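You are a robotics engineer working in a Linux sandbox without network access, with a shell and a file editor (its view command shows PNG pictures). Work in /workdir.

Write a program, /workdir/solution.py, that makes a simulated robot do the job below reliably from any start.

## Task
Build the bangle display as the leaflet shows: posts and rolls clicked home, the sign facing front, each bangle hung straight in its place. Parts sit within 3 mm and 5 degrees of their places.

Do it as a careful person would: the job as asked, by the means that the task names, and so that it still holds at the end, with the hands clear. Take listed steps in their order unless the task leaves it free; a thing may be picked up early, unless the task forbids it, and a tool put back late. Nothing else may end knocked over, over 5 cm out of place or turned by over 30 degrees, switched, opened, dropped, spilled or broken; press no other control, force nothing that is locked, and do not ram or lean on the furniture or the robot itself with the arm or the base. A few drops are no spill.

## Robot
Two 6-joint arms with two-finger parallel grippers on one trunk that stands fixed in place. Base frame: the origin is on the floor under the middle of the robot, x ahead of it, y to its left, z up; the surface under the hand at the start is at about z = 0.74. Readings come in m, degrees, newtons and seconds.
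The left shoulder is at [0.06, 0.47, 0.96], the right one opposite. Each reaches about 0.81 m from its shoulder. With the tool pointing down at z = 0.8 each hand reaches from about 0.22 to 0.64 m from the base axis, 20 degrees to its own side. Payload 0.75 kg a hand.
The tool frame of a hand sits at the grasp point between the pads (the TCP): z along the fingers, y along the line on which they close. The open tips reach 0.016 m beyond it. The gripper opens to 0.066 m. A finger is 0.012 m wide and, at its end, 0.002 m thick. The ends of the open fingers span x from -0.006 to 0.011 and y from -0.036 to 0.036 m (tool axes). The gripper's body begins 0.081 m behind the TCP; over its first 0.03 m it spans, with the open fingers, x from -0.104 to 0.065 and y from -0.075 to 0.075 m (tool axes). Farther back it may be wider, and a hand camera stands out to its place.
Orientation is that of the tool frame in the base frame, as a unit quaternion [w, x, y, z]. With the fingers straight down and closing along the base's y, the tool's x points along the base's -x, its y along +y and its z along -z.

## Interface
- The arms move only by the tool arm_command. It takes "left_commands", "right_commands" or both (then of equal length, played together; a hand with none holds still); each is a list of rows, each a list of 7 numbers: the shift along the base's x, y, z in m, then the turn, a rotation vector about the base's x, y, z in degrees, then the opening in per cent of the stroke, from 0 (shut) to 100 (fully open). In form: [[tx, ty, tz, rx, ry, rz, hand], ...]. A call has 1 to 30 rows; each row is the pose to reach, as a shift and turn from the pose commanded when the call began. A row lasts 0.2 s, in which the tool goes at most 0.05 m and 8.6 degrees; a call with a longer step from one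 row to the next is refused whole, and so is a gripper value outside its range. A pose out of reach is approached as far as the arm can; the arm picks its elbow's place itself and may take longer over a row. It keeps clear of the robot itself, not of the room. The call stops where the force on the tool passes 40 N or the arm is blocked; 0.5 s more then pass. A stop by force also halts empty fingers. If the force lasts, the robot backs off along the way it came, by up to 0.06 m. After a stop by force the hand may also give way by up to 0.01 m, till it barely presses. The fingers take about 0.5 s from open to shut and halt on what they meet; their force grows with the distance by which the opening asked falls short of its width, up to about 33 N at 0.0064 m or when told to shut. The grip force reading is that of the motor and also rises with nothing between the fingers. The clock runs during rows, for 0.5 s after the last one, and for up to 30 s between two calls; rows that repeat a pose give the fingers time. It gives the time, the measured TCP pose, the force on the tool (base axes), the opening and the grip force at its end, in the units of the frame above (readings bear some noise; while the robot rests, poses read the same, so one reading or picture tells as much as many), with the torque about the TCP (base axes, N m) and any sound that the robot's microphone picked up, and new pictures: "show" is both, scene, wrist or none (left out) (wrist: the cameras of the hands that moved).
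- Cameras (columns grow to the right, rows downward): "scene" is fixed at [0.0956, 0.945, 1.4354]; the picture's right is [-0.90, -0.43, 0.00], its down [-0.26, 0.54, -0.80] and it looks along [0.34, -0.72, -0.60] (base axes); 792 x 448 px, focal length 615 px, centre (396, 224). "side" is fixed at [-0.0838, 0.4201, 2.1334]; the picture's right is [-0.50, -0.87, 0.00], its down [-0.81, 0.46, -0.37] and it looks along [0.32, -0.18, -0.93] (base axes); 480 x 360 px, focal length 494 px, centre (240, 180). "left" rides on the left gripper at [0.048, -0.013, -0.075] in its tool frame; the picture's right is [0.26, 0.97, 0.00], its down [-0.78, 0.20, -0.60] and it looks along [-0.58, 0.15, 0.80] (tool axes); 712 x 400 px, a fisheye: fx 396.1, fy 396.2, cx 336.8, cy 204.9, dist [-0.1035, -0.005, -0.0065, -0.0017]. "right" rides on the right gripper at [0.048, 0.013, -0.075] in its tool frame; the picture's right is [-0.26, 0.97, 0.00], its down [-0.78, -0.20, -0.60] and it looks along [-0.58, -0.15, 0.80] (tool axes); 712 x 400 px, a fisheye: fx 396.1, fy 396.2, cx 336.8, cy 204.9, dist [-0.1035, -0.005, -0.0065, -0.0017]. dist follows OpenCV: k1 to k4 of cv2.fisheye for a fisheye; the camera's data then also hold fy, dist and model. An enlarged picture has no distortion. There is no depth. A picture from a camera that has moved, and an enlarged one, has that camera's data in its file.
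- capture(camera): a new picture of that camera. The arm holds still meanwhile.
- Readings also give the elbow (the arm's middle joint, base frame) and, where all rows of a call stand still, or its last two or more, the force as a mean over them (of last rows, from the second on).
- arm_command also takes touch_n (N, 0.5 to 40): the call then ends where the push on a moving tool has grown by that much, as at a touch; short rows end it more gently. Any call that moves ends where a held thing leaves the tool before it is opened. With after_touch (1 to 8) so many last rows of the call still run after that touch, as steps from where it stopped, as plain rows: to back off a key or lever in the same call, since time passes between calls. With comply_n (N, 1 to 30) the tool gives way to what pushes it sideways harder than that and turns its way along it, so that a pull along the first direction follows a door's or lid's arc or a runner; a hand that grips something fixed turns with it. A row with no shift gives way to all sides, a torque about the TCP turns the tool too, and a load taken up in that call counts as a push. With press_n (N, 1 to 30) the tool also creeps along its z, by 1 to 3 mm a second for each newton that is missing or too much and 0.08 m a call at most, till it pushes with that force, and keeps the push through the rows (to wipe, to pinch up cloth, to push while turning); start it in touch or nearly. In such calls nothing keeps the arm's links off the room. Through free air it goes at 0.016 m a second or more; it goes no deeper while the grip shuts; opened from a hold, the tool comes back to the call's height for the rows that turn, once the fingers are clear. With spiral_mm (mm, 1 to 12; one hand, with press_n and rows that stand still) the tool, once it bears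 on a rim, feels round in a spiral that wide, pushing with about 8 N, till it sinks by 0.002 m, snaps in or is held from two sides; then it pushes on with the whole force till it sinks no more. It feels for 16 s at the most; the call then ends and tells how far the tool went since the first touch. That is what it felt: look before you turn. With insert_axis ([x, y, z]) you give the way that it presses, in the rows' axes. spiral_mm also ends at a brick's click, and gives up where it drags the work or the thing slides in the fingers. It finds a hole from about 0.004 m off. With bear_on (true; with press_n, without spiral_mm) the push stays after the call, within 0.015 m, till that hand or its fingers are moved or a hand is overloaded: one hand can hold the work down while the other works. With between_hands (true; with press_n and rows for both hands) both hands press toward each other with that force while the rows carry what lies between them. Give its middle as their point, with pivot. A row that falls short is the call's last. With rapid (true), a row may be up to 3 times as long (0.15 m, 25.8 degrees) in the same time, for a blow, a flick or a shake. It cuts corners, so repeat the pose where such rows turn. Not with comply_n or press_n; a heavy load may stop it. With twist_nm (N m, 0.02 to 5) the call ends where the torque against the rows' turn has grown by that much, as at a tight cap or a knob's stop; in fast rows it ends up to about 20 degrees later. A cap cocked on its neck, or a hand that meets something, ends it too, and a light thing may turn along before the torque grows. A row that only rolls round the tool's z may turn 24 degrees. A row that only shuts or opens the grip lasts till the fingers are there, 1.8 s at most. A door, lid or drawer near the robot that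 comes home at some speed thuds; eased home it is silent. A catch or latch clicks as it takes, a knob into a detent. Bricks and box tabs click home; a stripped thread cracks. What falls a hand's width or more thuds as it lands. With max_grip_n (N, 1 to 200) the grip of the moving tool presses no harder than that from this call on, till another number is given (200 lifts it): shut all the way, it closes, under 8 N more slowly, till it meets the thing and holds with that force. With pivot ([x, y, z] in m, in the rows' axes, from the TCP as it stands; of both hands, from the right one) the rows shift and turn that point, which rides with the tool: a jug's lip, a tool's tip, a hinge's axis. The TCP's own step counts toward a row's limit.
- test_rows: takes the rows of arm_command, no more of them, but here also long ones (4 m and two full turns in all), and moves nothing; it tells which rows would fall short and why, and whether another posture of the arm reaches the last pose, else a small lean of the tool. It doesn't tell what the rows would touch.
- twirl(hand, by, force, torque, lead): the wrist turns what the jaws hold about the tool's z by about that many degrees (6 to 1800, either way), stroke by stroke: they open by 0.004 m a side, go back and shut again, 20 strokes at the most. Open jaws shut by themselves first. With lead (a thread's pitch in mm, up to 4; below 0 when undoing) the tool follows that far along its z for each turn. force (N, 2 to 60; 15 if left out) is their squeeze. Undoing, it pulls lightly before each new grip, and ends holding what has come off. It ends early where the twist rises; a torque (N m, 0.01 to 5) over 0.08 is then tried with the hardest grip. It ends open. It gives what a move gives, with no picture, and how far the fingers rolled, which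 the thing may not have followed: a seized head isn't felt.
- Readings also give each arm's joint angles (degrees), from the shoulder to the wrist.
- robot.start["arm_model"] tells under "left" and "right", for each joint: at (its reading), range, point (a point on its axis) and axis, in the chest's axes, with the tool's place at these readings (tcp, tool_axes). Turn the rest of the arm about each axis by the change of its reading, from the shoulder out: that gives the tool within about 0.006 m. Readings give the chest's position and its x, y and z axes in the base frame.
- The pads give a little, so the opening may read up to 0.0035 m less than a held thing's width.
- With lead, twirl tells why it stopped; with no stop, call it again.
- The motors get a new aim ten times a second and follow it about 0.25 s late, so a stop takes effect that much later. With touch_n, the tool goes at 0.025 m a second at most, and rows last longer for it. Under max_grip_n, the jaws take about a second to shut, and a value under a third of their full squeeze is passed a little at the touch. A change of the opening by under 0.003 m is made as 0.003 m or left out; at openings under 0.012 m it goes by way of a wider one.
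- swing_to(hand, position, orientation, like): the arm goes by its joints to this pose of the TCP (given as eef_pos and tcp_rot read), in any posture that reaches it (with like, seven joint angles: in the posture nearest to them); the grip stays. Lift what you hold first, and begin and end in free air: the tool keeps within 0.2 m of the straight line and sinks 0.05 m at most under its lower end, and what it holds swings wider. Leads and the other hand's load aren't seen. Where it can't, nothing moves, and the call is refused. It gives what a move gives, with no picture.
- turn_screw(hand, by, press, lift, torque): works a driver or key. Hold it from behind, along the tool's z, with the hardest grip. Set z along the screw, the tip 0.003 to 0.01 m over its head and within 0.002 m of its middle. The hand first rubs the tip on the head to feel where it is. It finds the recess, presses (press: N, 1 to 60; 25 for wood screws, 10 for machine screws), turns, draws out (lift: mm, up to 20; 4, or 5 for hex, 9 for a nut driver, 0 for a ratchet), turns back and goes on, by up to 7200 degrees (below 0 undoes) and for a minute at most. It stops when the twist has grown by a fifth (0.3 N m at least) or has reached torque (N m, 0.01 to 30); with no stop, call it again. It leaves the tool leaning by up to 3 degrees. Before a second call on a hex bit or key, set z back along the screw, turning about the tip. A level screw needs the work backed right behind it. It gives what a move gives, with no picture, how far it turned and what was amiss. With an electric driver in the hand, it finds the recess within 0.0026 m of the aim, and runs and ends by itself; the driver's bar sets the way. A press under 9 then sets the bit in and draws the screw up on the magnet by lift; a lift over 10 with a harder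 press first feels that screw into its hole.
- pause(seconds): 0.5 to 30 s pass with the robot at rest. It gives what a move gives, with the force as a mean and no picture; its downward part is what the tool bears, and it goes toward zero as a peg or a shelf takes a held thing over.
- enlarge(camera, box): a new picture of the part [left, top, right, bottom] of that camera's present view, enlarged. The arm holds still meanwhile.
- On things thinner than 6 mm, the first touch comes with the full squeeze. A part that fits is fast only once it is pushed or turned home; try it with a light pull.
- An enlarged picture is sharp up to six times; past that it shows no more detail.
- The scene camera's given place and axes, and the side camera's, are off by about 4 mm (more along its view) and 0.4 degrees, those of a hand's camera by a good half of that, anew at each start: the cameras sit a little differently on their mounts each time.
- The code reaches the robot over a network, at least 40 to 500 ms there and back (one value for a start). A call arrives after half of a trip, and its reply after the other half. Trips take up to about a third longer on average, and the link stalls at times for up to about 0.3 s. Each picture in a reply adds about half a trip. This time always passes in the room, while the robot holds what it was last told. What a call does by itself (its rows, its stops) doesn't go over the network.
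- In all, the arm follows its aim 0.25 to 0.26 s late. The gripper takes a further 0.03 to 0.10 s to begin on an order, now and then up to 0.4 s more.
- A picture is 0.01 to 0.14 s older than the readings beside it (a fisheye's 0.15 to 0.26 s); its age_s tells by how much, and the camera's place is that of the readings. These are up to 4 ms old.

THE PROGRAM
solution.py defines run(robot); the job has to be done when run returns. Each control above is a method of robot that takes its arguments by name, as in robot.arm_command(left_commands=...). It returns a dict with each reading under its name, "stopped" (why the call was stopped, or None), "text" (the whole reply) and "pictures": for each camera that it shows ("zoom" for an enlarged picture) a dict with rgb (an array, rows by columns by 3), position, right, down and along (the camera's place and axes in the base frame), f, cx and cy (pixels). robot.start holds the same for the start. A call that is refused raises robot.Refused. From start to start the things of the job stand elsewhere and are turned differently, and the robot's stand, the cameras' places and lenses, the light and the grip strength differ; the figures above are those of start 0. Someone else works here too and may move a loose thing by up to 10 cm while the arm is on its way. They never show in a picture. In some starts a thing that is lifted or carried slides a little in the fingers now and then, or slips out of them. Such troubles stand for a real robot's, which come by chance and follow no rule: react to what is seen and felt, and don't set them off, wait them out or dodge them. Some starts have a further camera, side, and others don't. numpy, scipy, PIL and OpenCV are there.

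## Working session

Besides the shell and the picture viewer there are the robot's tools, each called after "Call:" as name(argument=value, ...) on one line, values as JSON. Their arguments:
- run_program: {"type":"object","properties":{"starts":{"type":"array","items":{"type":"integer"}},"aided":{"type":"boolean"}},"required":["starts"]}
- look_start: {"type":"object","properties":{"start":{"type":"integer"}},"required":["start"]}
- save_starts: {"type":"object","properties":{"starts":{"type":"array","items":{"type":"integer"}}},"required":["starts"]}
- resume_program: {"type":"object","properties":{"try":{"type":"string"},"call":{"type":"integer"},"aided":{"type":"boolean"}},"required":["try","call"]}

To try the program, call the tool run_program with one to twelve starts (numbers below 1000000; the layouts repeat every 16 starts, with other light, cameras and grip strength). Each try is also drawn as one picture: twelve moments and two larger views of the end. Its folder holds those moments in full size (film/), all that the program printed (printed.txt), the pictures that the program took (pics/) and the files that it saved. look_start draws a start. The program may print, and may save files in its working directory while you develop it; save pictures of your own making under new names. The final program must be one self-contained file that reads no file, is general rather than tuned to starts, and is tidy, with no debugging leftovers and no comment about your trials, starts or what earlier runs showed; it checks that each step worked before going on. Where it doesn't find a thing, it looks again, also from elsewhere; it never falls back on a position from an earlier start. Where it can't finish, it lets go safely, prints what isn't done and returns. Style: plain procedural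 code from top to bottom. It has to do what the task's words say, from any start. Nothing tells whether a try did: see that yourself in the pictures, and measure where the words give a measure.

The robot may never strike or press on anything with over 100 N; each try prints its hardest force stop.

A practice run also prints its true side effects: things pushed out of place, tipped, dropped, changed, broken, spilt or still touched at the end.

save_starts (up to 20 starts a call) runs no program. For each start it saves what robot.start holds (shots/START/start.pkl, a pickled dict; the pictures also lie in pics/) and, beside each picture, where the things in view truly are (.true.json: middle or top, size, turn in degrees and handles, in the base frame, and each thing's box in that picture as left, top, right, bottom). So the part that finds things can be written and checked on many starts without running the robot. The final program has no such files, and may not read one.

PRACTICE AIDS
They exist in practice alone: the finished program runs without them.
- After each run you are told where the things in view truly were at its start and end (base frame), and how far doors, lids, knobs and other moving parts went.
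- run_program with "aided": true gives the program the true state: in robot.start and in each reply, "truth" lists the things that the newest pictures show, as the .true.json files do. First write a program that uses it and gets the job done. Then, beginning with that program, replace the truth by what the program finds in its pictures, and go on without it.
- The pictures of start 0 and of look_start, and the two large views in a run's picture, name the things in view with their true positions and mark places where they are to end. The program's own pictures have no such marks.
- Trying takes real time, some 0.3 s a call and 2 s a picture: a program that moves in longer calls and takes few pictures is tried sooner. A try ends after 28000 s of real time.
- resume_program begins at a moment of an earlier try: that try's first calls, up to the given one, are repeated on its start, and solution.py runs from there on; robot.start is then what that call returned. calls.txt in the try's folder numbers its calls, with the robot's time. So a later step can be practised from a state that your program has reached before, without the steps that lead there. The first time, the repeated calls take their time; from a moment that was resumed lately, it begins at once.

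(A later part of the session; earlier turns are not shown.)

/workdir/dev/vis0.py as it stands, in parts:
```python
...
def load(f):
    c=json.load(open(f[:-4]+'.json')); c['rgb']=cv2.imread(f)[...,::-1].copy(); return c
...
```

View /tmp/a.png

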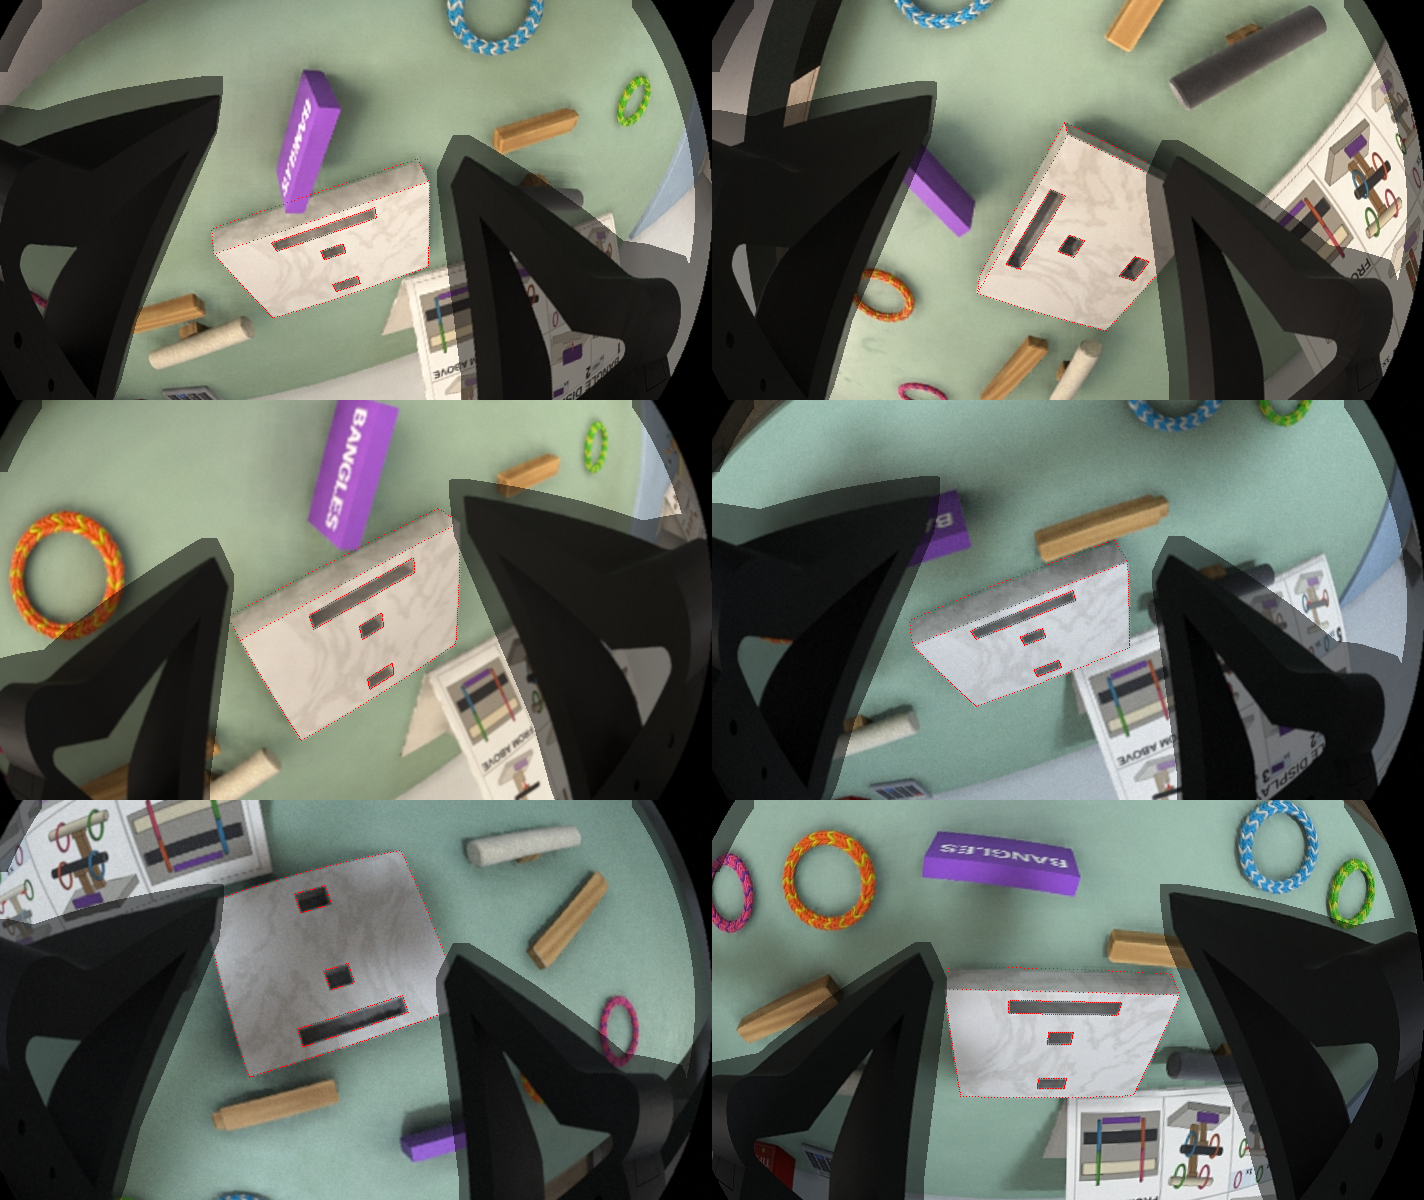

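```bash
cd /workdir && ls -la . src dev runs && cat src/a_head.py src/b_shapes.py
```

```text
.:
total 40
drwxr-xr-x  8 agent agent 4096 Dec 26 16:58 .
drwxr-xr-x 22 root  root  4096 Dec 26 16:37 ..
drwxr-xr-x  2 agent agent 4096 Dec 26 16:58 dev
drwxr-xr-x  2 agent agent 4096 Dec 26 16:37 pics
drwxr-xr-x 22 agent agent 4096 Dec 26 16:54 runs
drwxr-xr-x 18 agent agent 4096 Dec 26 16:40 shots
-rw-r--r--  1 agent agent 5402 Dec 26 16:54 solution.py
drwxr-xr-x  2 agent agent 4096 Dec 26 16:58 src
drwxr-xr-x  3 agent agent 4096 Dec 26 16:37 start0

dev:
total 64
drwxr-xr-x 2 agent agent 4096 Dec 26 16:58 .
drwxr-xr-x 8 agent agent 4096 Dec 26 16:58 ..
-rw-r--r-- 1 agent agent 1117 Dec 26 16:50 an1.py
-rw-r--r-- 1 agent agent 1430 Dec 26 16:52 an2.py
-rw-r--r-- 1 agent agent 1078 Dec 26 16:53 an3.py
-rw-r--r-- 1 agent agent 1763 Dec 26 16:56 an4.py
-rw-r--r-- 1 agent agent 1745 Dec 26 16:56 an5.py
-rw-r--r-- 1 agent agent 1051 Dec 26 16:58 an6.py
-rw-r--r-- 1 agent agent 2876 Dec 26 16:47 ex1.py
-rw-r--r-- 1 agent agent 1768 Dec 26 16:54 ex2.py
-rw-r--r-- 1 agent agent 1781 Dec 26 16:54 exlib.py
-rw-r--r-- 1 agent agent 1853 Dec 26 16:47 kin0.py
-rw-r--r-- 1 agent agent 1958 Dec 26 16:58 lib.py
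-rw-r--r-- 1 agent agent 1693 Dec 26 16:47 rect.py
-rw-r--r-- 1 agent agent 5018 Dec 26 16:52 vis0.py

runs:
total 88
drwxr-xr-x 22 agent agent 4096 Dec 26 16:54 .
drwxr-xr-x  8 agent agent 4096 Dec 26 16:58 ..
drwxr-xr-x  4 agent agent 4096 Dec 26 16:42 002_start0
drwxr-xr-x  4 agent agent 4096 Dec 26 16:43 003_start1
drwxr-xr-x  4 agent agent 4096 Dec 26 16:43 003_start10
drwxr-xr-x  4 agent agent 4096 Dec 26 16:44 003_start11
drwxr-xr-x  4 agent agent 4096 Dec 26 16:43 003_start12
drwxr-xr-x  4 agent agent 4096 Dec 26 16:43 003_start13
drwxr-xr-x  4 agent agent 4096 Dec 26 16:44 003_start15
drwxr-xr-x  4 agent agent 4096 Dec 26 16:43 003_start16
drwxr-xr-x  4 agent agent 4096 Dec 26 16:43 003_start2
drwxr-xr-x  4 agent agent 4096 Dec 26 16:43 003_start3
drwxr-xr-x  4 agent agent 4096 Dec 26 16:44 003_start4
drwxr-xr-x  4 agent agent 4096 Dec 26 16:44 003_start7
drwxr-xr-x  4 agent agent 4096 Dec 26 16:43 003_start8
drwxr-xr-x  4 agent agent 4096 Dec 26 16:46 004_start0
drwxr-xr-x  4 agent agent 4096 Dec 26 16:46 004_start2
drwxr-xr-x  4 agent agent 4096 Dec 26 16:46 004_start6
drwxr-xr-x  4 agent agent 4096 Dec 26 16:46 004_start8
drwxr-xr-x  4 agent agent 4096 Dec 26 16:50 005_start3
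drwxr-xr-x  4 agent agent 4096 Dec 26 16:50 005_start4
drwxr-xr-x  4 agent agent 4096 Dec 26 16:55 006_start2

src:
total 28
drwxr-xr-x 2 agent agent  4096 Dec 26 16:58 .
drwxr-xr-x 8 agent agent  4096 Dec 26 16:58 ..
-rw-r--r-- 1 agent agent  1851 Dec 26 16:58 a_head.py
-rw-r--r-- 1 agent agent  3213 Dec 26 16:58 b_shapes.py
-rw-r--r-- 1 agent agent 11453 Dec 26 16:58 d_vision.py
"""Builds the bangle display: sign, posts, rolls, then the four bangles."""
import cv2
import numpy as np
from scipy.spatial import ConvexHull
from scipy.spatial.transform import Rotation

# ---------------------------------------------------------------- poses

X, Y, Z = np.eye(3)
MM, DEG = 0.001, np.pi / 180
RANDOM = np.random.default_rng(0)


def pose(R=np.eye(3), p=(0, 0, 0)):
    T = np.eye(4)
    T[:3, :3], T[:3, 3] = R, p
    return T


def shift(*p):
    return pose(p=p)


def turn(vector):
    return cv2.Rodrigues(np.asarray(vector, float))[0]


def turn_of(R):
    return Rotation.from_matrix(R[:3, :3]).as_rotvec()


def inverse(T):
    return pose(T[:3, :3].T, -T[:3, :3].T @ T[:3, 3])


def carry(T, points):
    return np.asarray(points) @ T[:3, :3].T + T[:3, 3]


def unit(v):
    return v / (np.linalg.norm(v, axis=-1, keepdims=True) + 1e-12)


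def axes(y, z):
    z = unit(np.asarray(z, float))
    x = unit(np.cross(y, z))
    return np.column_stack([x, np.cross(z, x), z])


def moved(T, offset):
    return pose(T[:3, :3], T[:3, 3] + offset)


def twisted(T, twist, pivot):
    """T shifted by twist[:3] and turned by twist[3:] about the pivot, all in base axes."""
    R = turn(twist[3:])
    return pose(R @ T[:3, :3], pivot + twist[:3] + R @ (T[:3, 3] - pivot))


def twist_between(A, B, pivot=None):
    pivot = A[:3, 3] if pivot is None else pivot
    D = B @ inverse(A)
    return np.r_[carry(D, pivot) - pivot, turn_of(D)]


def apart(A, B):
    twist = twist_between(A, B)
    return np.linalg.norm(twist[:3]), np.linalg.norm(twist[3:])


def between(A, B, share):
    return twisted(A, twist_between(A, B) * share, A[:3, 3])


def spread(metres, radians):
    return np.diag(np.r_[np.ones(3) * metres, np.ones(3) * radians] ** 2)


def ramp(value, low, high):
    return np.clip((value - low) / (high - low), 0, 1)


# ---------------------------------------------------------------- shapes (given in mm)


def solid(corners, colour=None):
    """A convex solid: its edges, the two faces at each edge, and all its face planes."""
    corners = np.asarray(corners, float) * MM
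    hull = ConvexHull(corners)
    planes = hull.equations
    edges = np.array([(face[k - 1], face[k - 2], i, j)
                      for i, (face, beside) in enumerate(zip(hull.simplices, hull.neighbors))
                      for k, j in enumerate(beside) if j > i and planes[i, :3] @ planes[j, :3] < 0.99999])
    return dict(kind="solid", colour=colour, corners=corners, a=corners[edges[:, 0]], b=corners[edges[:, 1]],
                one=planes[edges[:, 2]], other=planes[edges[:, 3]], planes=np.unique(planes.round(7), axis=0))


def block(levels, colour=None):
    """Levels: height, size along x, size along y."""
    return solid([(i * a / 2, j * b / 2, z) for z, a, b in levels for i in (-1, 1) for j in (-1, 1)], colour)


def slab(levels, colour=None):
    """Levels: height, from x, to x, from y, to y."""
    return solid([(x, y, z) for z, x0, x1, y0, y1 in levels for x in (x0, x1) for y in (y0, y1)], colour)


def hole(x, a, b, z, facing=1):
    rim = np.array([(x - a / 2, -b / 2, z), (x + a / 2, -b / 2, z), (x + a / 2, b / 2, z), (x - a / 2, b / 2, z)]) * MM
    return dict(kind="hole", a=rim, b=np.roll(rim, -1, 0), facing=facing)


def post(a, b, length):
    neck = length - TENON
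    return [block([(0, a - 3, b - 3), (3, a, b), (neck, a, b)], "wood"),
            block([(neck, a - 4, b - 4), (length - 3, a - 4, b - 4), (length, a - 7, b - 7)], "wood")]


def roll(colour, a, b):
    around = np.arange(24) * np.pi / 12
    bar = [(r * np.cos(t), y, 25 + r * np.sin(t)) for y, r in ((-80, 11), (-78, 13), (78, 13), (80, 11)) for t in around]
    return [solid(bar, colour), block([(0, a + 8, b + 8), (14, a + 8, b + 8)], "wood"), hole(0, a - 3, b - 3, 0, -1)]


def bangle(colour):
    around = np.arange(48) * np.pi / 24
    return [dict(kind="ring", colour=colour, middle=RING * np.column_stack([np.cos(around), 0 * around, np.sin(around)]))]


def fingers(opening):
    shapes = []
    for side in (-1, 1):
        for levels in FINGER:
            shapes.append(slab([(z, x0, x1, side * (y0 + opening / MM / 2), side * (y1 + opening / MM / 2))
                                for z, x0, x1, y0, y1 in levels], "black"))
    return shapes


TENON, RING, TUBE = 10, 0.034, 0.0048
FINGER = [[(15.5, -2, 10, 0, 1), (-12, -11.5, 15.5, 2.3, 13.5), (-35, -19.7, 20, 4.3, 23.5)],
          [(-35, -19.7, 20, 4.3, 23.5), (-48, -25, 30, 5.5, 26), (-57, -24, 29, 6.2, 26), (-62, -18, 21, 7, 26)],
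          [(-62, -18, 21, 7, 26), (-74, -18, 21, 7, 26)]]
SHAPES = {
    "plinth": [block([(0, 140, 170), (24, 140, 170)], "marble"),
               hole(-54, 13.2, 81.2, 24), hole(-20, 15, 19, 24), hole(45, 17, 25, 24)],
    "sign": [block([(0, 12, 80), (40, 12, 80)], "purple")],
    "short post": post(14, 18, 100),
    "tall post": post(16, 24, 175),
    "black roll": roll("black", 14, 18),
    "cream roll": roll("cream", 16, 24),
    **{colour + " bangle": bangle(colour) for colour in ("blue", "orange", "green", "pink")},
}
```

```bash
cd /workdir && cat src/d_vision.py dev/lib.py dev/kin0.py dev/exlib.py
```

```text
# ---------------------------------------------------------------- fitting shapes to pictures

# Ranges of greenness, warmth and lightness (logarithms), each taken against the table's.
COLOURS = {
    "marble": ((-0.25, -0.065), (-0.22, 0.33), (-0.75, 2)),
    "cream": ((-0.25, -0.055), (-0.08, 0.40), (-0.70, 2)),
    "black": ((-0.28, -0.055), (-0.30, 0.30), (-5, -0.40)),
    "wood": ((-0.18, 0.10), (0.33, 1.05), (-2, 2)),
    "purple": ((-2, -0.30), (-0.60, -0.03), (-3, 2)),
    "pink": ((-2, -0.30), (0.0, 1.20), (-3, 2)),
    "orange": ((-0.45, 0.55), (0.90, 5), (-3, 2)),
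    "green": ((0.17, 3), (-0.10, 1.70), (-3, 2)),
    "blue": ((-0.20, 0.35), (-3, -0.26), (-3, 2)),
    "table": ((-0.05, 0.10), (-0.28, 0.28), (-3, 2)),
}


def prepare(picture, table_colour=None):
    """Adds the colour layers; returns the table's colour, against which they are taken."""
    rgb = picture["rgb"].astype(np.float32)
    r, g, b = np.moveaxis(np.log(cv2.GaussianBlur(rgb, (0, 0), 0.6) + 6), 2, 0)
    tone = np.dstack([g - (r + b) / 2, r - b, (r + g + b) / 3])
    table = (tone[..., 0] > 0.09) & (tone[..., 0] < 0.35) & (abs(tone[..., 1]) < 0.45) & (tone[..., 2] > 4)
    if table.mean() > 0.04 or table_colour is None:
        table_colour = np.median(tone[table], axis=0) if table.any() else np.array([0.13, 0, 5])
    picture["tone"] = tone - table_colour.astype(np.float32)
    picture["lab"] = cv2.cvtColor(rgb / 255, cv2.COLOR_RGB2Lab)
    picture["layers"] = {}
    return table_colour


def layer(picture, colour):
    """How much each pixel looks like that colour, from 0 to 1."""
    if colour not in picture["layers"]:
        like = 1
        for k, ((low, high), soft) in enumerate(zip(COLOURS[colour], (0.025, 0.08, 0.2))):
            value = picture["tone"][..., k]
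            like = like * ramp(value, low - soft, low + soft) * ramp(-value, -high - soft, -high + soft)
        picture["layers"][colour] = like.astype(np.float32)
    return picture["layers"][colour]


def project(picture, points):
    x, y, z = np.moveaxis(carry(inverse(picture["T"]), points), -1, 0)
    if "dist" in picture:
        off = np.maximum(np.hypot(x, y), 1e-9)
        angle = np.arctan2(off, z)
        bent = np.minimum(angle, 1.2) ** 2
        scale = angle * np.polyval(np.r_[picture["dist"][::-1], 1], bent) / off
    else:
        scale = 1 / np.maximum(z, 1e-3)
    return np.stack([picture["cx"] - 0.5 + picture["f"] * scale * x,
                     picture["cy"] - 0.5 + picture.get("fy", picture["f"]) * scale * y], -1)


def sample(image, pixels, outside=0):
    pixels = pixels.astype(np.float32).reshape((-1, pixels.shape[-2], 2) if pixels.ndim > 2 else (-1, 1, 2))
    return cv2.remap(image, pixels[..., 0], pixels[..., 1], cv2.INTER_LINEAR, borderValue=outside)


def screened(shape, eye, points, margin):
    """Which of the points lie behind the shape, grown by the margin, as seen from the eye."""
    rays = points - eye
    if shape["kind"] == "ring":
        along = (shape["middle"] - eye) @ rays.T / (rays ** 2).sum(1)
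        miss = np.linalg.norm(eye + along[..., None] * rays - shape["middle"][:, None], axis=2)
        return ((miss < TUBE + margin) & (along > 0) & (along < 1 - 2 * TUBE / np.linalg.norm(rays, axis=1))).any(0)
    if shape["kind"] == "hole":
        return np.zeros(len(points), bool)
    normals, offsets = shape["planes"][:, :3], shape["planes"][:, 3]
    slope = rays @ normals.T
    meet = (margin - normals @ eye - offsets) / np.where(abs(slope) < 1e-12, 1e-12, slope)
    return np.where(slope < 0, meet, 0).max(1).clip(0) < np.where(slope >= 0, meet, 1).min(1).clip(max=1)


def outline(shape, eye, step):
    """Points on the shape's visible edges, the way each runs, the way out, and which are folds."""
    if shape["kind"] == "ring":
        middle = shape["middle"]
        way = unit(np.roll(middle, -1, 0) - np.roll(middle, 1, 0))
        out = unit(np.cross(way, middle - eye))
        keep = np.tile(abs((way * unit(middle - eye)).sum(1)) < 0.97, 2)
        points, out = np.r_[middle + TUBE * out, middle - TUBE * out], np.r_[out, -out]
        return points[keep], np.r_[way, way][keep], out[keep], np.zeros(keep.sum(), bool)
    if shape["kind"] == "hole":
        keep = np.full(4, (eye[2] - shape["a"][0, 2]) * shape["facing"] > 0.15 * np.linalg.norm(eye - shape["a"][0]))
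        out, fold = np.cross(Z, shape["b"] - shape["a"]), ~keep
        step = step / 2
    else:
        one, other = (shape[k][:, :3] @ eye + shape[k][:, 3] > 0 for k in ("one", "other"))
        fold = one & other & ((shape["one"][:, :3] * shape["other"][:, :3]).sum(1) < 0.3)
        keep, out = fold | (one ^ other), shape["one"][:, :3] + shape["other"][:, :3]
    a, b = shape["a"][keep], shape["b"][keep]
    marks = np.r_[0, np.cumsum(np.linalg.norm(b - a, axis=1))]
    at = np.arange(step / 2, marks[-1], step)
    k = np.searchsorted(marks, at) - 1
    way = unit(b - a)[k]
    return a[k] + way * (at - marks[k])[:, None], way, out[keep][k], fold[keep][k]


def edge_profiles(picture, group, others, reach):
    """For points on the group's edges: how much the picture looks like that edge, across it.

    group and others are lists of (shapes, pose); the others only screen the group.
    """
    eye = picture["T"][:3, 3]
    across = np.arange(-reach - 3, reach + 3.01, 0.5)
    found = []
    for shapes, T in group:
        step = max(np.linalg.norm(eye - T[:3, 3]) * 3.5 / picture["f"], 0.0012)
        for shape in shapes:
            points, way, out, fold = outline(shape, carry(inverse(T), eye), step)
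            points, way, out = carry(T, points), way @ T[:3, :3].T, out @ T[:3, :3].T
            keep = np.ones(len(points), bool)
            for screens, margin in ((group, -0.0002), (others, 0.0012)):
                for screen_shapes, S in screens:
                    back = inverse(S)
                    for screen in screen_shapes:
                        keep[keep] &= ~screened(screen, carry(back, eye), carry(back, points[keep]), margin)
            if keep.any():
                keep &= sample(picture["free"], project(picture, points)).ravel() > 0.99
            if not keep.any():
                continue
            points, way, out, fold = points[keep], way[keep], out[keep], fold[keep]
            pixel = project(picture, points)
            along = unit(project(picture, points + 1e-4 * way) - pixel)
            normal = along[:, ::-1] * [1, -1]
            normal *= np.sign(((project(picture, points + 1e-4 * out) - pixel) * normal).sum(1))[:, None]
            line = pixel[:, None] + across[:, None] * normal[:, None]
            lab = sum(sample(picture["lab"], line + k * along[:, None]) for k in (-1.3, 0, 1.3)) / 3
            change = (lab[:, 8:-4] + lab[:, 7:-5] - lab[:, 5:-7] - lab[:, 4:-8]) / 2
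            strength = np.linalg.norm(change * [1, 1.3, 1.3], axis=2)
            if shape["kind"] == "hole":
                trust = (change[..., 0] < 0) * 1.0
            else:
                like = sample(layer(picture, shape["colour"]), line)
                inside = np.maximum(like[:, :-12], like[:, 2:-10])
                beyond = np.minimum(like[:, 12:], like[:, 10:-2])
                trust = np.where(fold[:, None], 0.5 * np.minimum(inside, beyond),
                                 (0.1 + 0.9 * inside) * (1 - 0.6 * beyond))
            trust = trust * (sample(picture["free"], line)[:, 6:-6] > 0.5)
            found.append((points, pixel, normal, strength, trust * strength / (strength + 5), fold))
    return [np.concatenate(column) for column in zip(*found)]


def edge_slopes(picture, points, pixel, normal, pivot):
    """How far each edge point goes across its edge, in pixels, for each part of a twist."""
    pull = np.stack([((project(picture, points + 1e-5 * e) - pixel) * normal).sum(1) / 1e-5 for e in np.eye(3)], 1)
    return np.hstack([pull, np.cross(points - pivot, pull)])


def best_twist(scores, slopes, middle, doubt, reach):
    """The twist that lays most points on edges, by a random search that narrows down."""
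    rows, width = np.arange(len(scores))[:, None], scores.shape[1]
    root, weigh = np.linalg.cholesky(doubt), np.linalg.inv(doubt)
    tries = middle + RANDOM.normal(size=(1200, 6)) @ root.T * 1.2
    tries[0] = 0
    for blur in (reach / 4, reach / 6, reach / 9, reach / 14, reach / 20):
        wide = cv2.dilate(scores.astype(np.float32), np.ones((1, 2 * int(blur) + 1)))
        wide = np.pad(cv2.GaussianBlur(wide, (8 * int(blur + 1) + 1, 1), 1 + blur), ((0, 0), (1, 1)))
        place = (2 * slopes @ tries.T + width / 2 + 1).astype(int).clip(0, width + 1)
        merit = wide[rows, place].mean(0) - 0.002 * (((tries - middle) @ weigh) * (tries - middle)).sum(1)
        best = tries[np.argsort(-merit)[:30]]
        scatter = np.linalg.inv(weigh * 3 + slopes.T @ slopes / len(slopes) / (0.5 * blur + 0.3) ** 2)
        tries = np.r_[best, np.repeat(best, 20, 0) + RANDOM.normal(size=(600, 6)) @ np.linalg.cholesky(scatter).T]
    return best[0]


def fit(pictures, group, others, doubt, pivot):
    """Moves the group as a whole onto its edges in the pictures.

    doubt is the covariance of its twist about the pivot. Returns the motion, the share of the
    outline that was found, and the doubt that is left.
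    """
    motion, reach, left, share = pose(), 40.0, doubt, 0.0
    weigh = np.linalg.inv(doubt)
    for stage in range(5):
        placed = [(shapes, motion @ T) for shapes, T in group]
        centre = carry(motion, pivot)
        parts = []
        for picture in pictures:
            found = edge_profiles(picture, placed, others + picture.get("screens", []), reach)
            if found:
                parts.append([edge_slopes(picture, *found[:3], centre), *found[3:]])
        if sum(len(part[0]) for part in parts) < 10:
            return pose(), 0.0, doubt
        slopes, strength, scores, fold = (np.concatenate(column) for column in zip(*parts))
        back = -twist_between(pose(), motion, pivot)
        if stage < 2:
            search = doubt if stage == 0 else doubt / 6
            width = float(np.clip(2.5 * np.sqrt(((slopes @ search) * slopes).sum(1).mean()), 5, reach))
            few = slice(None, None, len(slopes) // 350 + 1)
            twist = best_twist(scores[few], slopes[few], back if stage == 0 else back / 3, search, width)
            reach = 14.0 if stage == 0 else 4.0
        else:
            across = np.arange(-reach, reach + 0.01, 0.5)[1:-1]
            peak = (strength[:, 1:-1] >= strength[:, :-2]) & (strength[:, 1:-1] > strength[:, 2:])
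            rows = np.arange(len(slopes))
            k = (peak * scores[:, 1:-1] * np.exp(-0.5 * (across / 2) ** 2)).argmax(1)
            a, b, c = (strength[rows, k + i] for i in range(3))
            gap = across[k] + 0.25 * np.clip((a - c) / np.minimum(a - 2 * b + c, -1e-6), -1, 1)
            score = scores[rows, k + 1] * peak[rows, k]
            twist = np.zeros(6)
            for _ in range(5):
                miss = gap - slopes @ twist
                weight = score / (1 + (miss / 1.2) ** 2) ** 2
                known = slopes.T @ (slopes * weight[:, None]) * 0.5
                left = np.linalg.inv(known + weigh)
                twist = left @ (slopes.T @ (weight * gap) * 0.5 + weigh @ back)
            share = ((abs(miss) < 1.5) & (score > 0.2))[~fold].mean() if not fold.all() else 0.0
        motion = twisted(motion, twist, centre)
    return motion, share, left

import sys,glob,json,pickle
for f in sorted(glob.glob('/workdir/src/*.py')): exec(compile(open(f).read(),f,'exec'))
from PIL import Image
np.set_printoptions(suppress=True,linewidth=200,precision=2)
def campose(c): return pose(Rotation.from_matrix(np.array([c['right'],c['down'],c['along']]).T).as_matrix(),c['position'])
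def rd(r,h):
    w,x,y,z=r[h+'_tcp_rot']; return pose(Rotation.from_quat([x,y,z,w]).as_matrix(),r[h+'_eef_pos'])
def loadpic(f):
    c=json.load(open(f[:-4]+'.json')); c['rgb']=cv2.imread(f)[...,::-1].copy(); c['T']=campose(c); prepare(c); c['free']=np.ones(c['rgb'].shape[:2],np.float32); return c
def truth(s):
    th={}
    for c in ['scene','side','left','right']:
        for t in json.load(open(f'/workdir/shots/{s}/pics/000_{c}.true.json'))['things']: th[t['name']]=t
    return th
def draw(im,c,group,col=(255,0,0),k=1,others=[]):
    f=edge_profiles(c,group,others,2)
    if f:
      for u in (f[1]+.5)*k-.5:
        x,y=int(round(u[0])),int(round(u[1]))
        if 0<=x<im.shape[1]-1 and 0<=y<im.shape[0]-1: im[y:y+1+(k>1),x:x+1+(k>1)]=col
def finger_free(c,Ttool,w,grow=7):
    m=np.zeros(c['rgb'].shape[:2],np.uint8)
    for s in fingers(w):
        P=(s['a'][:,None]+np.linspace(0,1,6)[:,None]*(s['b']-s['a'])[:,None]).reshape(-1,3)
        cv2.fillConvexPoly(m,cv2.convexHull(project(c,carry(Ttool,P)).clip(-2000,2000).astype(np.int32)),1)
    if 'dist' in c:
        yy,xx=np.mgrid[:m.shape[0],:m.shape[1]]; m[np.hypot(xx-c['cx'],yy-c['cy'])>365]=1
    return 1-cv2.dilate(m,np.ones((2*grow+1,)*2)).astype(np.float32)
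def tile(ims,n,f='/tmp/a.png',scale=1):
    h=max(i.shape[0] for i in ims); w=max(i.shape[1] for i in ims)
    ims=[np.pad(i,((0,h-i.shape[0]),(0,w-i.shape[1]),(0,0))) for i in ims]; ims+=[ims[0]*0]*(-len(ims)%n)
    im=np.vstack([np.hstack(ims[k:k+n]) for k in range(0,len(ims),n)])
    if scale!=1: im=cv2.resize(im,None,fx=scale,fy=scale,interpolation=cv2.INTER_AREA)
    Image.fromarray(im).save(f)
import numpy as np
from scipy.spatial.transform import Rotation as Rot
SH={'left':np.array([.06,.47,.96]),'right':np.array([.06,-.47,.96])}
SG={'left':-1,'right':1}
L1=np.hypot(.05955,.3); B1=np.arctan2(.05955,.3); L2=.3; L3=.1997
LO=np.radians([-175,-104,2,-175,-105,-175]); HI=np.radians([175,70,178,175,126,175])
def Rz(a): c,s=np.cos(a),np.sin(a); return np.array([[c,-s,0],[s,c,0],[0,0,1.]])
def Ry(a): c,s=np.cos(a),np.sin(a); return np.array([[c,0,s],[0,1.,0],[-s,0,c]])
def Rx(a): c,s=np.cos(a),np.sin(a); return np.array([[1.,0,0],[0,c,-s],[0,s,c]])
def pose(R,p): T=np.eye(4); T[:3,:3]=R; T[:3,3]=p; return T
def canon(h,j): j=np.radians(j); s=SG[h]; return np.array([s*j[0],j[1],j[3],s*j[4],j[5],s*j[6]])
def uncanon(h,q): q=np.degrees(q); s=SG[h]; return [s*q[0],q[1],0.,q[2],s*q[3],q[4],s*q[5]]
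def fk(h,q):
    A=Rz(q[0]); e=SH[h]+A@Ry(q[1]+B1)@[0,0,L1]; F=A@Ry(q[1]+q[2]); w=e+F[:,2]*L2
    R=F@Rz(q[3])@Ry(q[4])@Rz(q[5]); return pose(R,w+R[:,2]*L3)
def ik(h,T):
    w=T[:3,3]-T[:3,2]*L3-SH[h]; r=np.hypot(w[0],w[1]); d=np.hypot(r,w[2])
    if d>L1+L2-1e-3: return []
    a0=np.arctan2(w[1],w[0]); el=np.arctan2(r,w[2])
    u=el-np.arccos((L1**2+d*d-L2**2)/(2*L1*d)); f=el+np.arccos((L2**2+d*d-L1**2)/(2*L2*d))
    M=(Rz(a0)@Ry(f)).T@T[:3,:3]; b=np.arccos(np.clip(M[2,2],-1,1)); a=np.arctan2(M[1,2],M[0,2]); c=np.arctan2(M[2,1],-M[2,0])
    wr=lambda x:(x+np.pi)%(2*np.pi)-np.pi
    out=[np.array([a0,u-B1,f-u+B1,a,b,c]),np.array([a0,u-B1,f-u+B1,wr(a+np.pi),-b,wr(c+np.pi)])]
    return [q for q in out if (q>LO).all() and (q<HI).all()]
def rd(r,h):
    w,x,y,z=r[h+'_tcp_rot']; return pose(Rot.from_quat([x,y,z,w]).as_matrix(),r[h+'_eef_pos'])
CAM={'left':(np.array([.048,-.013,-.075]),np.array([[.26,.97,0],[-.78,.2,-.6],[-.58,.15,.8]]).T),'right':(np.array([.048,.013,-.075]),np.array([[-.26,.97,0],[-.78,-.2,-.6],[-.58,-.15,.8]]).T)}
import pickle,time
LOG=[]; S={}; OUT=[]
def call(name,**kw):
    r=getattr(S['robot'],name)(**kw)
    if 'left_eef_pos' in r: S['r']=r
    LOG.append((name,kw,r,dict(S['cmd']),S['r'])); return r
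def play(h,Ts,g=100,**kw):
    C=S['cmd'][h]
    rows=[[*map(float,T[:3,3]-C[:3,3]),*map(float,Rot.from_matrix(T[:3,:3]@C[:3,:3].T).as_rotvec(degrees=True)),g] for T in Ts]
    S['cmd'][h]=Ts[-1]
    return call('arm_command',**{h+'_commands':rows},**kw)
def swing(h,T):
    q0=canon(h,S['r'][h+'_joint angles']); qs=ik(h,T)
    if not qs: OUT.append('no ik'); return False
    q=min(qs,key=lambda q:abs(q-q0).sum()); x,y,z,w=Rot.from_matrix(T[:3,:3]).as_quat(); S['cmd'][h]=T
    try: r=call('swing_to',hand=h,position=[float(v) for v in T[:3,3]],orientation=[float(v) for v in (w,x,y,z)],like=[float(v) for v in uncanon(h,q)])
    except S['robot'].Refused as e: OUT.append(('refused',str(e))); return False
    return True
def view(h,tgt,az,el,roll,dist):
    a=np.array([np.cos(az)*np.cos(el),np.sin(az)*np.cos(el),-np.sin(el)]); rt=np.array([-np.sin(az),np.cos(az),0]); dn=np.cross(a,rt)
    Rc=np.array([rt,dn,a]).T@Rz(roll); p,M=CAM[h]; M=Rot.from_matrix(M).as_matrix(); R=Rc@M.T
    return pose(R,tgt-a*dist-R@p)
def zoom_scene(p,h):
    c=S['robot'].start['pictures']['scene']; d=p-c['position']; z=d@c['along']
    u=np.array([c['cx']+c['f']*(d@c['right'])/z,c['cy']+c['f']*(d@c['down'])/z]); r=max(c['f']*h/z,37)
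    return call('enlarge',camera='scene',box=[int(b) for b in [max(0,u[0]-r*1.76),max(0,u[1]-r),min(792,u[0]+r*1.76),min(448,u[1]+r)]])
def run(robot):
    S.update(robot=robot,r=robot.start,cmd={h:rd(robot.start,h) for h in SH})
    try: body(robot)
    finally:
        pickle.dump(LOG,open('log.pkl','wb')); open('out.txt','w').write('\n'.join(map(str,OUT)))
```

View /workdir/start0/pics/000_scene.png

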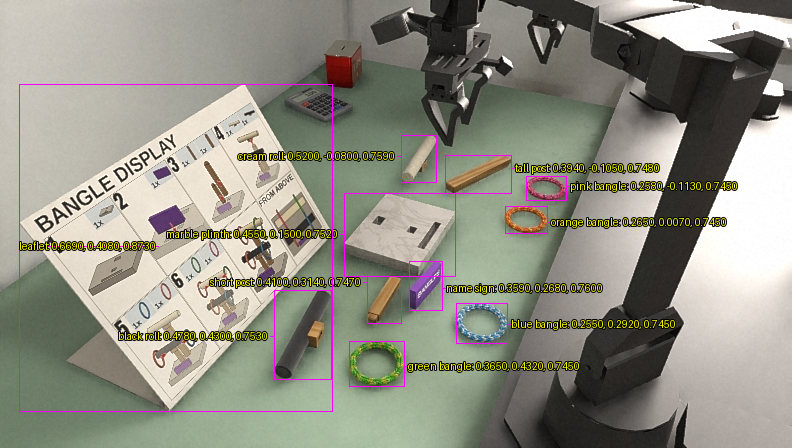

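```bash
cd /workdir && cat dev/an6.py dev/ex1.py dev/ex2.py; ls /tmp/kin.pkl; cat shots/0/pics/000_scene.true.json | head -c 1800; python3 - <<'E'
import json
for s in range(16):
    th={}
    for c in ['scene','side','left','right']:
        try:
            for t in json.load(open(f'/workdir/shots/{s}/pics/000_{c}.true.json'))['things']: th[t['name']]=t
        except Exception as e: pass
    P=th['marble plinth']
    k=[k for k in P if k in('middle','top')][0]
    print(s,' '.join(f"{n.split()[0][:3]}{n.split()[-1][:1]}({(t.get('middle') or t.get('top'))[0]:.2f},{(t.get('middle') or t.get('top'))[1]:.2f},{t.get('turn',0):.0f})" for n,t in sorted(th.items())))
E
```

```text
exec(open('dev/lib.py').read())
import time
D=[]; ims=[]
for s in [3,4]:
  L=pickle.load(open(f'runs/005_start{s}/log.pkl','rb')); P=truth(s)['marble plinth']['centre']; TP=shift(P[0],P[1],.74)
  for name,kw,r in L:
    if 'left_eef_pos' in r: last=r
    if name=='capture':
        h=kw['camera']; c=r['pictures'][h]; c['T']=campose(c); prepare(c); Tt=rd(last,h); c['free']=finger_free(c,Tt,.066); t=time.time()
        m,sh,left=fit([c],[(SHAPES['plinth'],TP)],[],spread(.005,2.5*DEG),Tt[:3,3])
        Tc=inverse(m)@c['T']; Ttrue=inverse(m)@Tt; tw=twist_between(Tt,Ttrue); R=Tt[:3,:3]
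        print(s,h[0],'%.2f'%sh,'W',tw[:3]*1e3,tw[3:]/DEG,'tool',R.T@tw[:3]*1e3,R.T@tw[3:]/DEG,'sd',np.sqrt(np.diag(left)).max().round(4),np.round(last[h+'_joint angles']).astype(int)[[0,1,3,4,5,6]],'%.2fs'%(time.time()-t))
        D.append((s,h,last[h+'_joint angles'],Tt,Ttrue,sh,left,c['T'])); c['T']=Tc; im=c['rgb'].copy(); im[c['free']<.5]//=2; draw(im,c,[(SHAPES['plinth'],TP)]); ims.append(im)
pickle.dump(D,open('/tmp/kin.pkl','wb')); tile(ims[2:60:10],2)
import pickle,time
LOG=[]
def run(robot):
    S={'r':robot.start}
    def call(name,**kw):
        t=time.time(); r=getattr(robot,name)(**kw)
        if 'left_eef_pos' in r: S['r']=r
        LOG.append((name,kw,r)); return r
    def move(h,T,g=100,n=None,**kw):
        C=rd(S['r'],h); d=T[:3,3]-C[:3,3]; rv=Rot.from_matrix(T[:3,:3]@C[:3,:3].T).as_rotvec(degrees=True)
        n=n or int(max(np.linalg.norm(d)/.03,np.linalg.norm(rv)/7))+1
        rows=[[*map(float,d*k/n),*map(float,rv*k/n),g] for k in range(1,n+1)]; rows+=[rows[-1]]*2
        r=call('arm_command',**{h+'_commands':rows},**kw); C=rd(r,h)
        print(h,'n',n,'err mm',np.round((C[:3,3]-T[:3,3])*1e3,1),'deg',np.round(Rot.from_matrix(C[:3,:3]@T[:3,:3].T).as_rotvec(degrees=True),1),r[h+'_contact_force'],r['stopped'])
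        return r
    def swing(h,T):
        q0=canon(h,S['r'][h+'_joint angles']); qs=ik(h,T)
        if not qs: print('no ik'); return False
        q=min(qs,key=lambda q:abs(q-q0).sum()); x,y,z,w=Rot.from_matrix(T[:3,:3]).as_quat()
        try: r=call('swing_to',hand=h,position=[float(v) for v in T[:3,3]],orientation=[float(v) for v in (w,x,y,z)],like=[float(v) for v in uncanon(h,q)])
        except robot.Refused as e: print('refused',e); return False
        C=rd(r,h)
        print('swing',h,'err mm',np.round((C[:3,3]-T[:3,3])*1e3,1),'deg',np.round(Rot.from_matrix(C[:3,:3]@T[:3,:3].T).as_rotvec(degrees=True),1),r['time_s'],r[h+'_joint angles'])
        return True
    def view(h,tgt,az,el,roll,dist):
        a=np.array([np.cos(az)*np.cos(el),np.sin(az)*np.cos(el),-np.sin(el)]); rt=np.array([-np.sin(az),np.cos(az),0]); dn=np.cross(a,rt)
        Rc=np.array([rt,dn,a]).T@Rz(roll); p,M=CAM[h]; M=Rot.from_matrix(M).as_matrix(); R=Rc@M.T
        return pose(R,tgt-a*dist-R@p)
    P=np.array([t['centre'] for t in robot.start['truth'] if t['name']=='marble plinth'][0])
    print(call('test_rows',left_commands=[[0.6,0,0,0,0,0,100]])['text'])
    rng=np.random.default_rng(0)
    for h in ['left','right']:
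        home=rd(robot.start,h); o='left' if h=='right' else 'right'
        swing(o,pose(Rz(SG[o]*.3)@Ry(np.pi),[.3,-SG[o]*.45,1.05]))
        k=0
        while k<14:
            T=view(h,P+[-.03,0,0],SG[h]*rng.uniform(0,1.3),rng.uniform(.5,1.4),rng.uniform(-1,1)*(1 if k<7 else 3),rng.uniform(.27,.36))
            if not ik(h,T) or T[2,3]<.88 or T[2,2]>-.2 or T[0,3]>P[0]+.02: continue
            if swing(h,T):
                k+=1; r=call('capture',camera=h)
                if k==1:
                    print(r['text'])
                    for d in [(0,0,0),(0,0,0),(.002,0,0),(.002,0,0),(0,0,0),(0,0,0),(0,.002,0),(0,.002,0),(0,0,0),(0,0,0),(0,0,.002),(0,0,.002),(0,0,0),(0,0,0)]:
                        U=T.copy(); U[:3,3]+=d; r=move(h,U)
                    print(r['text'])
                    call('capture',camera=h)
    pickle.dump(LOG,open('log.pkl','wb'))
def body(robot):
    c=robot.start['pictures']['scene']
    swing('right',pose(Rz(.3)@Ry(np.pi),[.3,-.45,1.05]))
    p=np.array([.44,.22,.93]); a=p-c['position']; a/=np.linalg.norm(a)
    z=np.array([0,0,-1.]); z-=a*(a@z); z/=np.linalg.norm(z); x=np.cross(a,z)
    R=np.array([x,a,z]).T
    for k,Rk in enumerate([R,R@Rz(np.pi/2),R@Rz(np.pi),R@Rz(-np.pi/2)]):
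        T=pose(Rk,p)
        if swing('left',T):
            zoom_scene(p-z*.09,.13)
            if k in(0,1): zoom_scene(p-z*.03,.055)
            if k==1: play('left',[T]*3,0); zoom_scene(p-z*.03,.055); play('left',[T]*3,100)
    for h in SH:
        T=pose(Rz(SG[h]*.5)@Ry(np.pi+.5),[.33,-SG[h]*.56,.86]); swing(h,T)
        for g in [100,60,30,0,100]:
            play(h,[T]*4,g); call('capture',camera=h)
        call('enlarge',camera=h,box=[137,0,537,400])
        call('enlarge',camera=h,box=[20,20,692,380])
    h='left'; rng=np.random.default_rng(1)
    T=pose(Ry(np.pi-1),[.5,.08,.93]); swing(h,T); q0=ik(h,T)[0]
    for mode in range(5):
        E=[]
        for k in range(8):
            q=q0+rng.normal(0,.006,6); play(h,[fk(h,q+rng.normal(0,.015,6))]); w=np.radians([.35,.75,.75,.55,.4,.55])
            if mode==0: path=[q]*2
            if mode==1: path=[q+w*2.5*a for a in [1,-.85,.7,-.55,.4,-.25,.1,0]]
            if mode==2: path=[q+w*2.5*a for a in [1,1,-.8,-.8,.6,.6,-.45,-.45,.3,.3,-.15,-.15,0]]
            if mode==3: path=[q+w*3*a for a in [1,1,.8,.6,.4,.2,0,0]]
            if mode==4: path=[q+w*3*a for a in [1,1,1,0,0]]
            r=play(h,[fk(h,v) for v in path]); M=rd(r,h); qm=min(ik(h,M),key=lambda v:abs(v-q).sum())
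            E.append(np.r_[np.degrees(qm-q),(M-fk(h,q))[:3,3]*1e3])
        OUT.append((mode,np.mean(E,0).round(2).tolist(),np.std(E,0).round(2).tolist()))
/tmp/kin.pkl
{"time_s": 0.0, "things": [{"name": "orange bangle", "centre": [0.265, 0.007, 0.745], "size": [0.078, 0.078, 0.01], "yaw": 99.0, "tilt": 0, "foot_top_z": [0.74, 0.75], "box": [505, 206, 547, 233]}, {"name": "blue bangle", "centre": [0.255, 0.292, 0.745], "size": [0.078, 0.078, 0.01], "yaw": -97.0, "tilt": 0, "foot_top_z": [0.74, 0.75], "box": [456, 303, 507, 343]}, {"name": "pink bangle", "centre": [0.258, -0.113, 0.745], "size": [0.078, 0.078, 0.01], "yaw": -111.0, "tilt": 0, "foot_top_z": [0.74, 0.75], "box": [526, 176, 566, 200]}, {"name": "green bangle", "centre": [0.365, 0.432, 0.745], "size": [0.078, 0.078, 0.01], "yaw": -5.0, "tilt": 0, "foot_top_z": [0.74, 0.75], "box": [349, 341, 404, 386]}, {"name": "name sign", "centre": [0.359, 0.268, 0.76], "size": [0.08, 0.012, 0.04], "yaw": -97.0, "tilt": 0, "foot_top_z": [0.74, 0.78], "box": [409, 261, 442, 310]}, {"name": "short post", "centre": [0.41, 0.314, 0.747], "size": [0.018, 0.014, 0.1], "yaw": -178.0, "tilt": 90, "foot_top_z": [0.74, 0.754], "box": [367, 276, 401, 323]}, {"name": "black roll", "centre": [0.478, 0.43, 0.753], "size": [0.16, 0.026, 0.038], "yaw": 100.0, "tilt": 88, "foot_top_z": [0.739, 0.766], "box": [274, 290, 331, 379]}, {"name": "tall post", "centre": [0.394, -0.105, 0.748], "size": [0.024, 0.016, 0.175], "yaw": -25.0, "tilt": 90, "foot_top_z": [0.74, 0.756], "box": [445, 155, 511, 193]}, {"name": "cream roll", "centre": [0.52, -0.08, 0.759], "size": [0.16, 0.026, 0.038], "yaw": -85.0, "tilt": 0, "foot_top_z": [0.74, 0.778], "box": [401, 135, 436, 182]}, {"name": "marble plinth", "centre": [0.455, 0.15, 0.752], "size": [0.17, 0.14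, 0.024], "yaw": -90.0, "tilt": 0, "foot_top_z": [0.74, 0.764], "box": [344, 193, 455, 276]}, {"name": "leaflet", "centre": [0.669, 0.408, 0.873], "size": [0.42, 0.1Traceback (most recent call last):
  File "<stdin>", line 9, in <module>
IndexError: list index out of range
```

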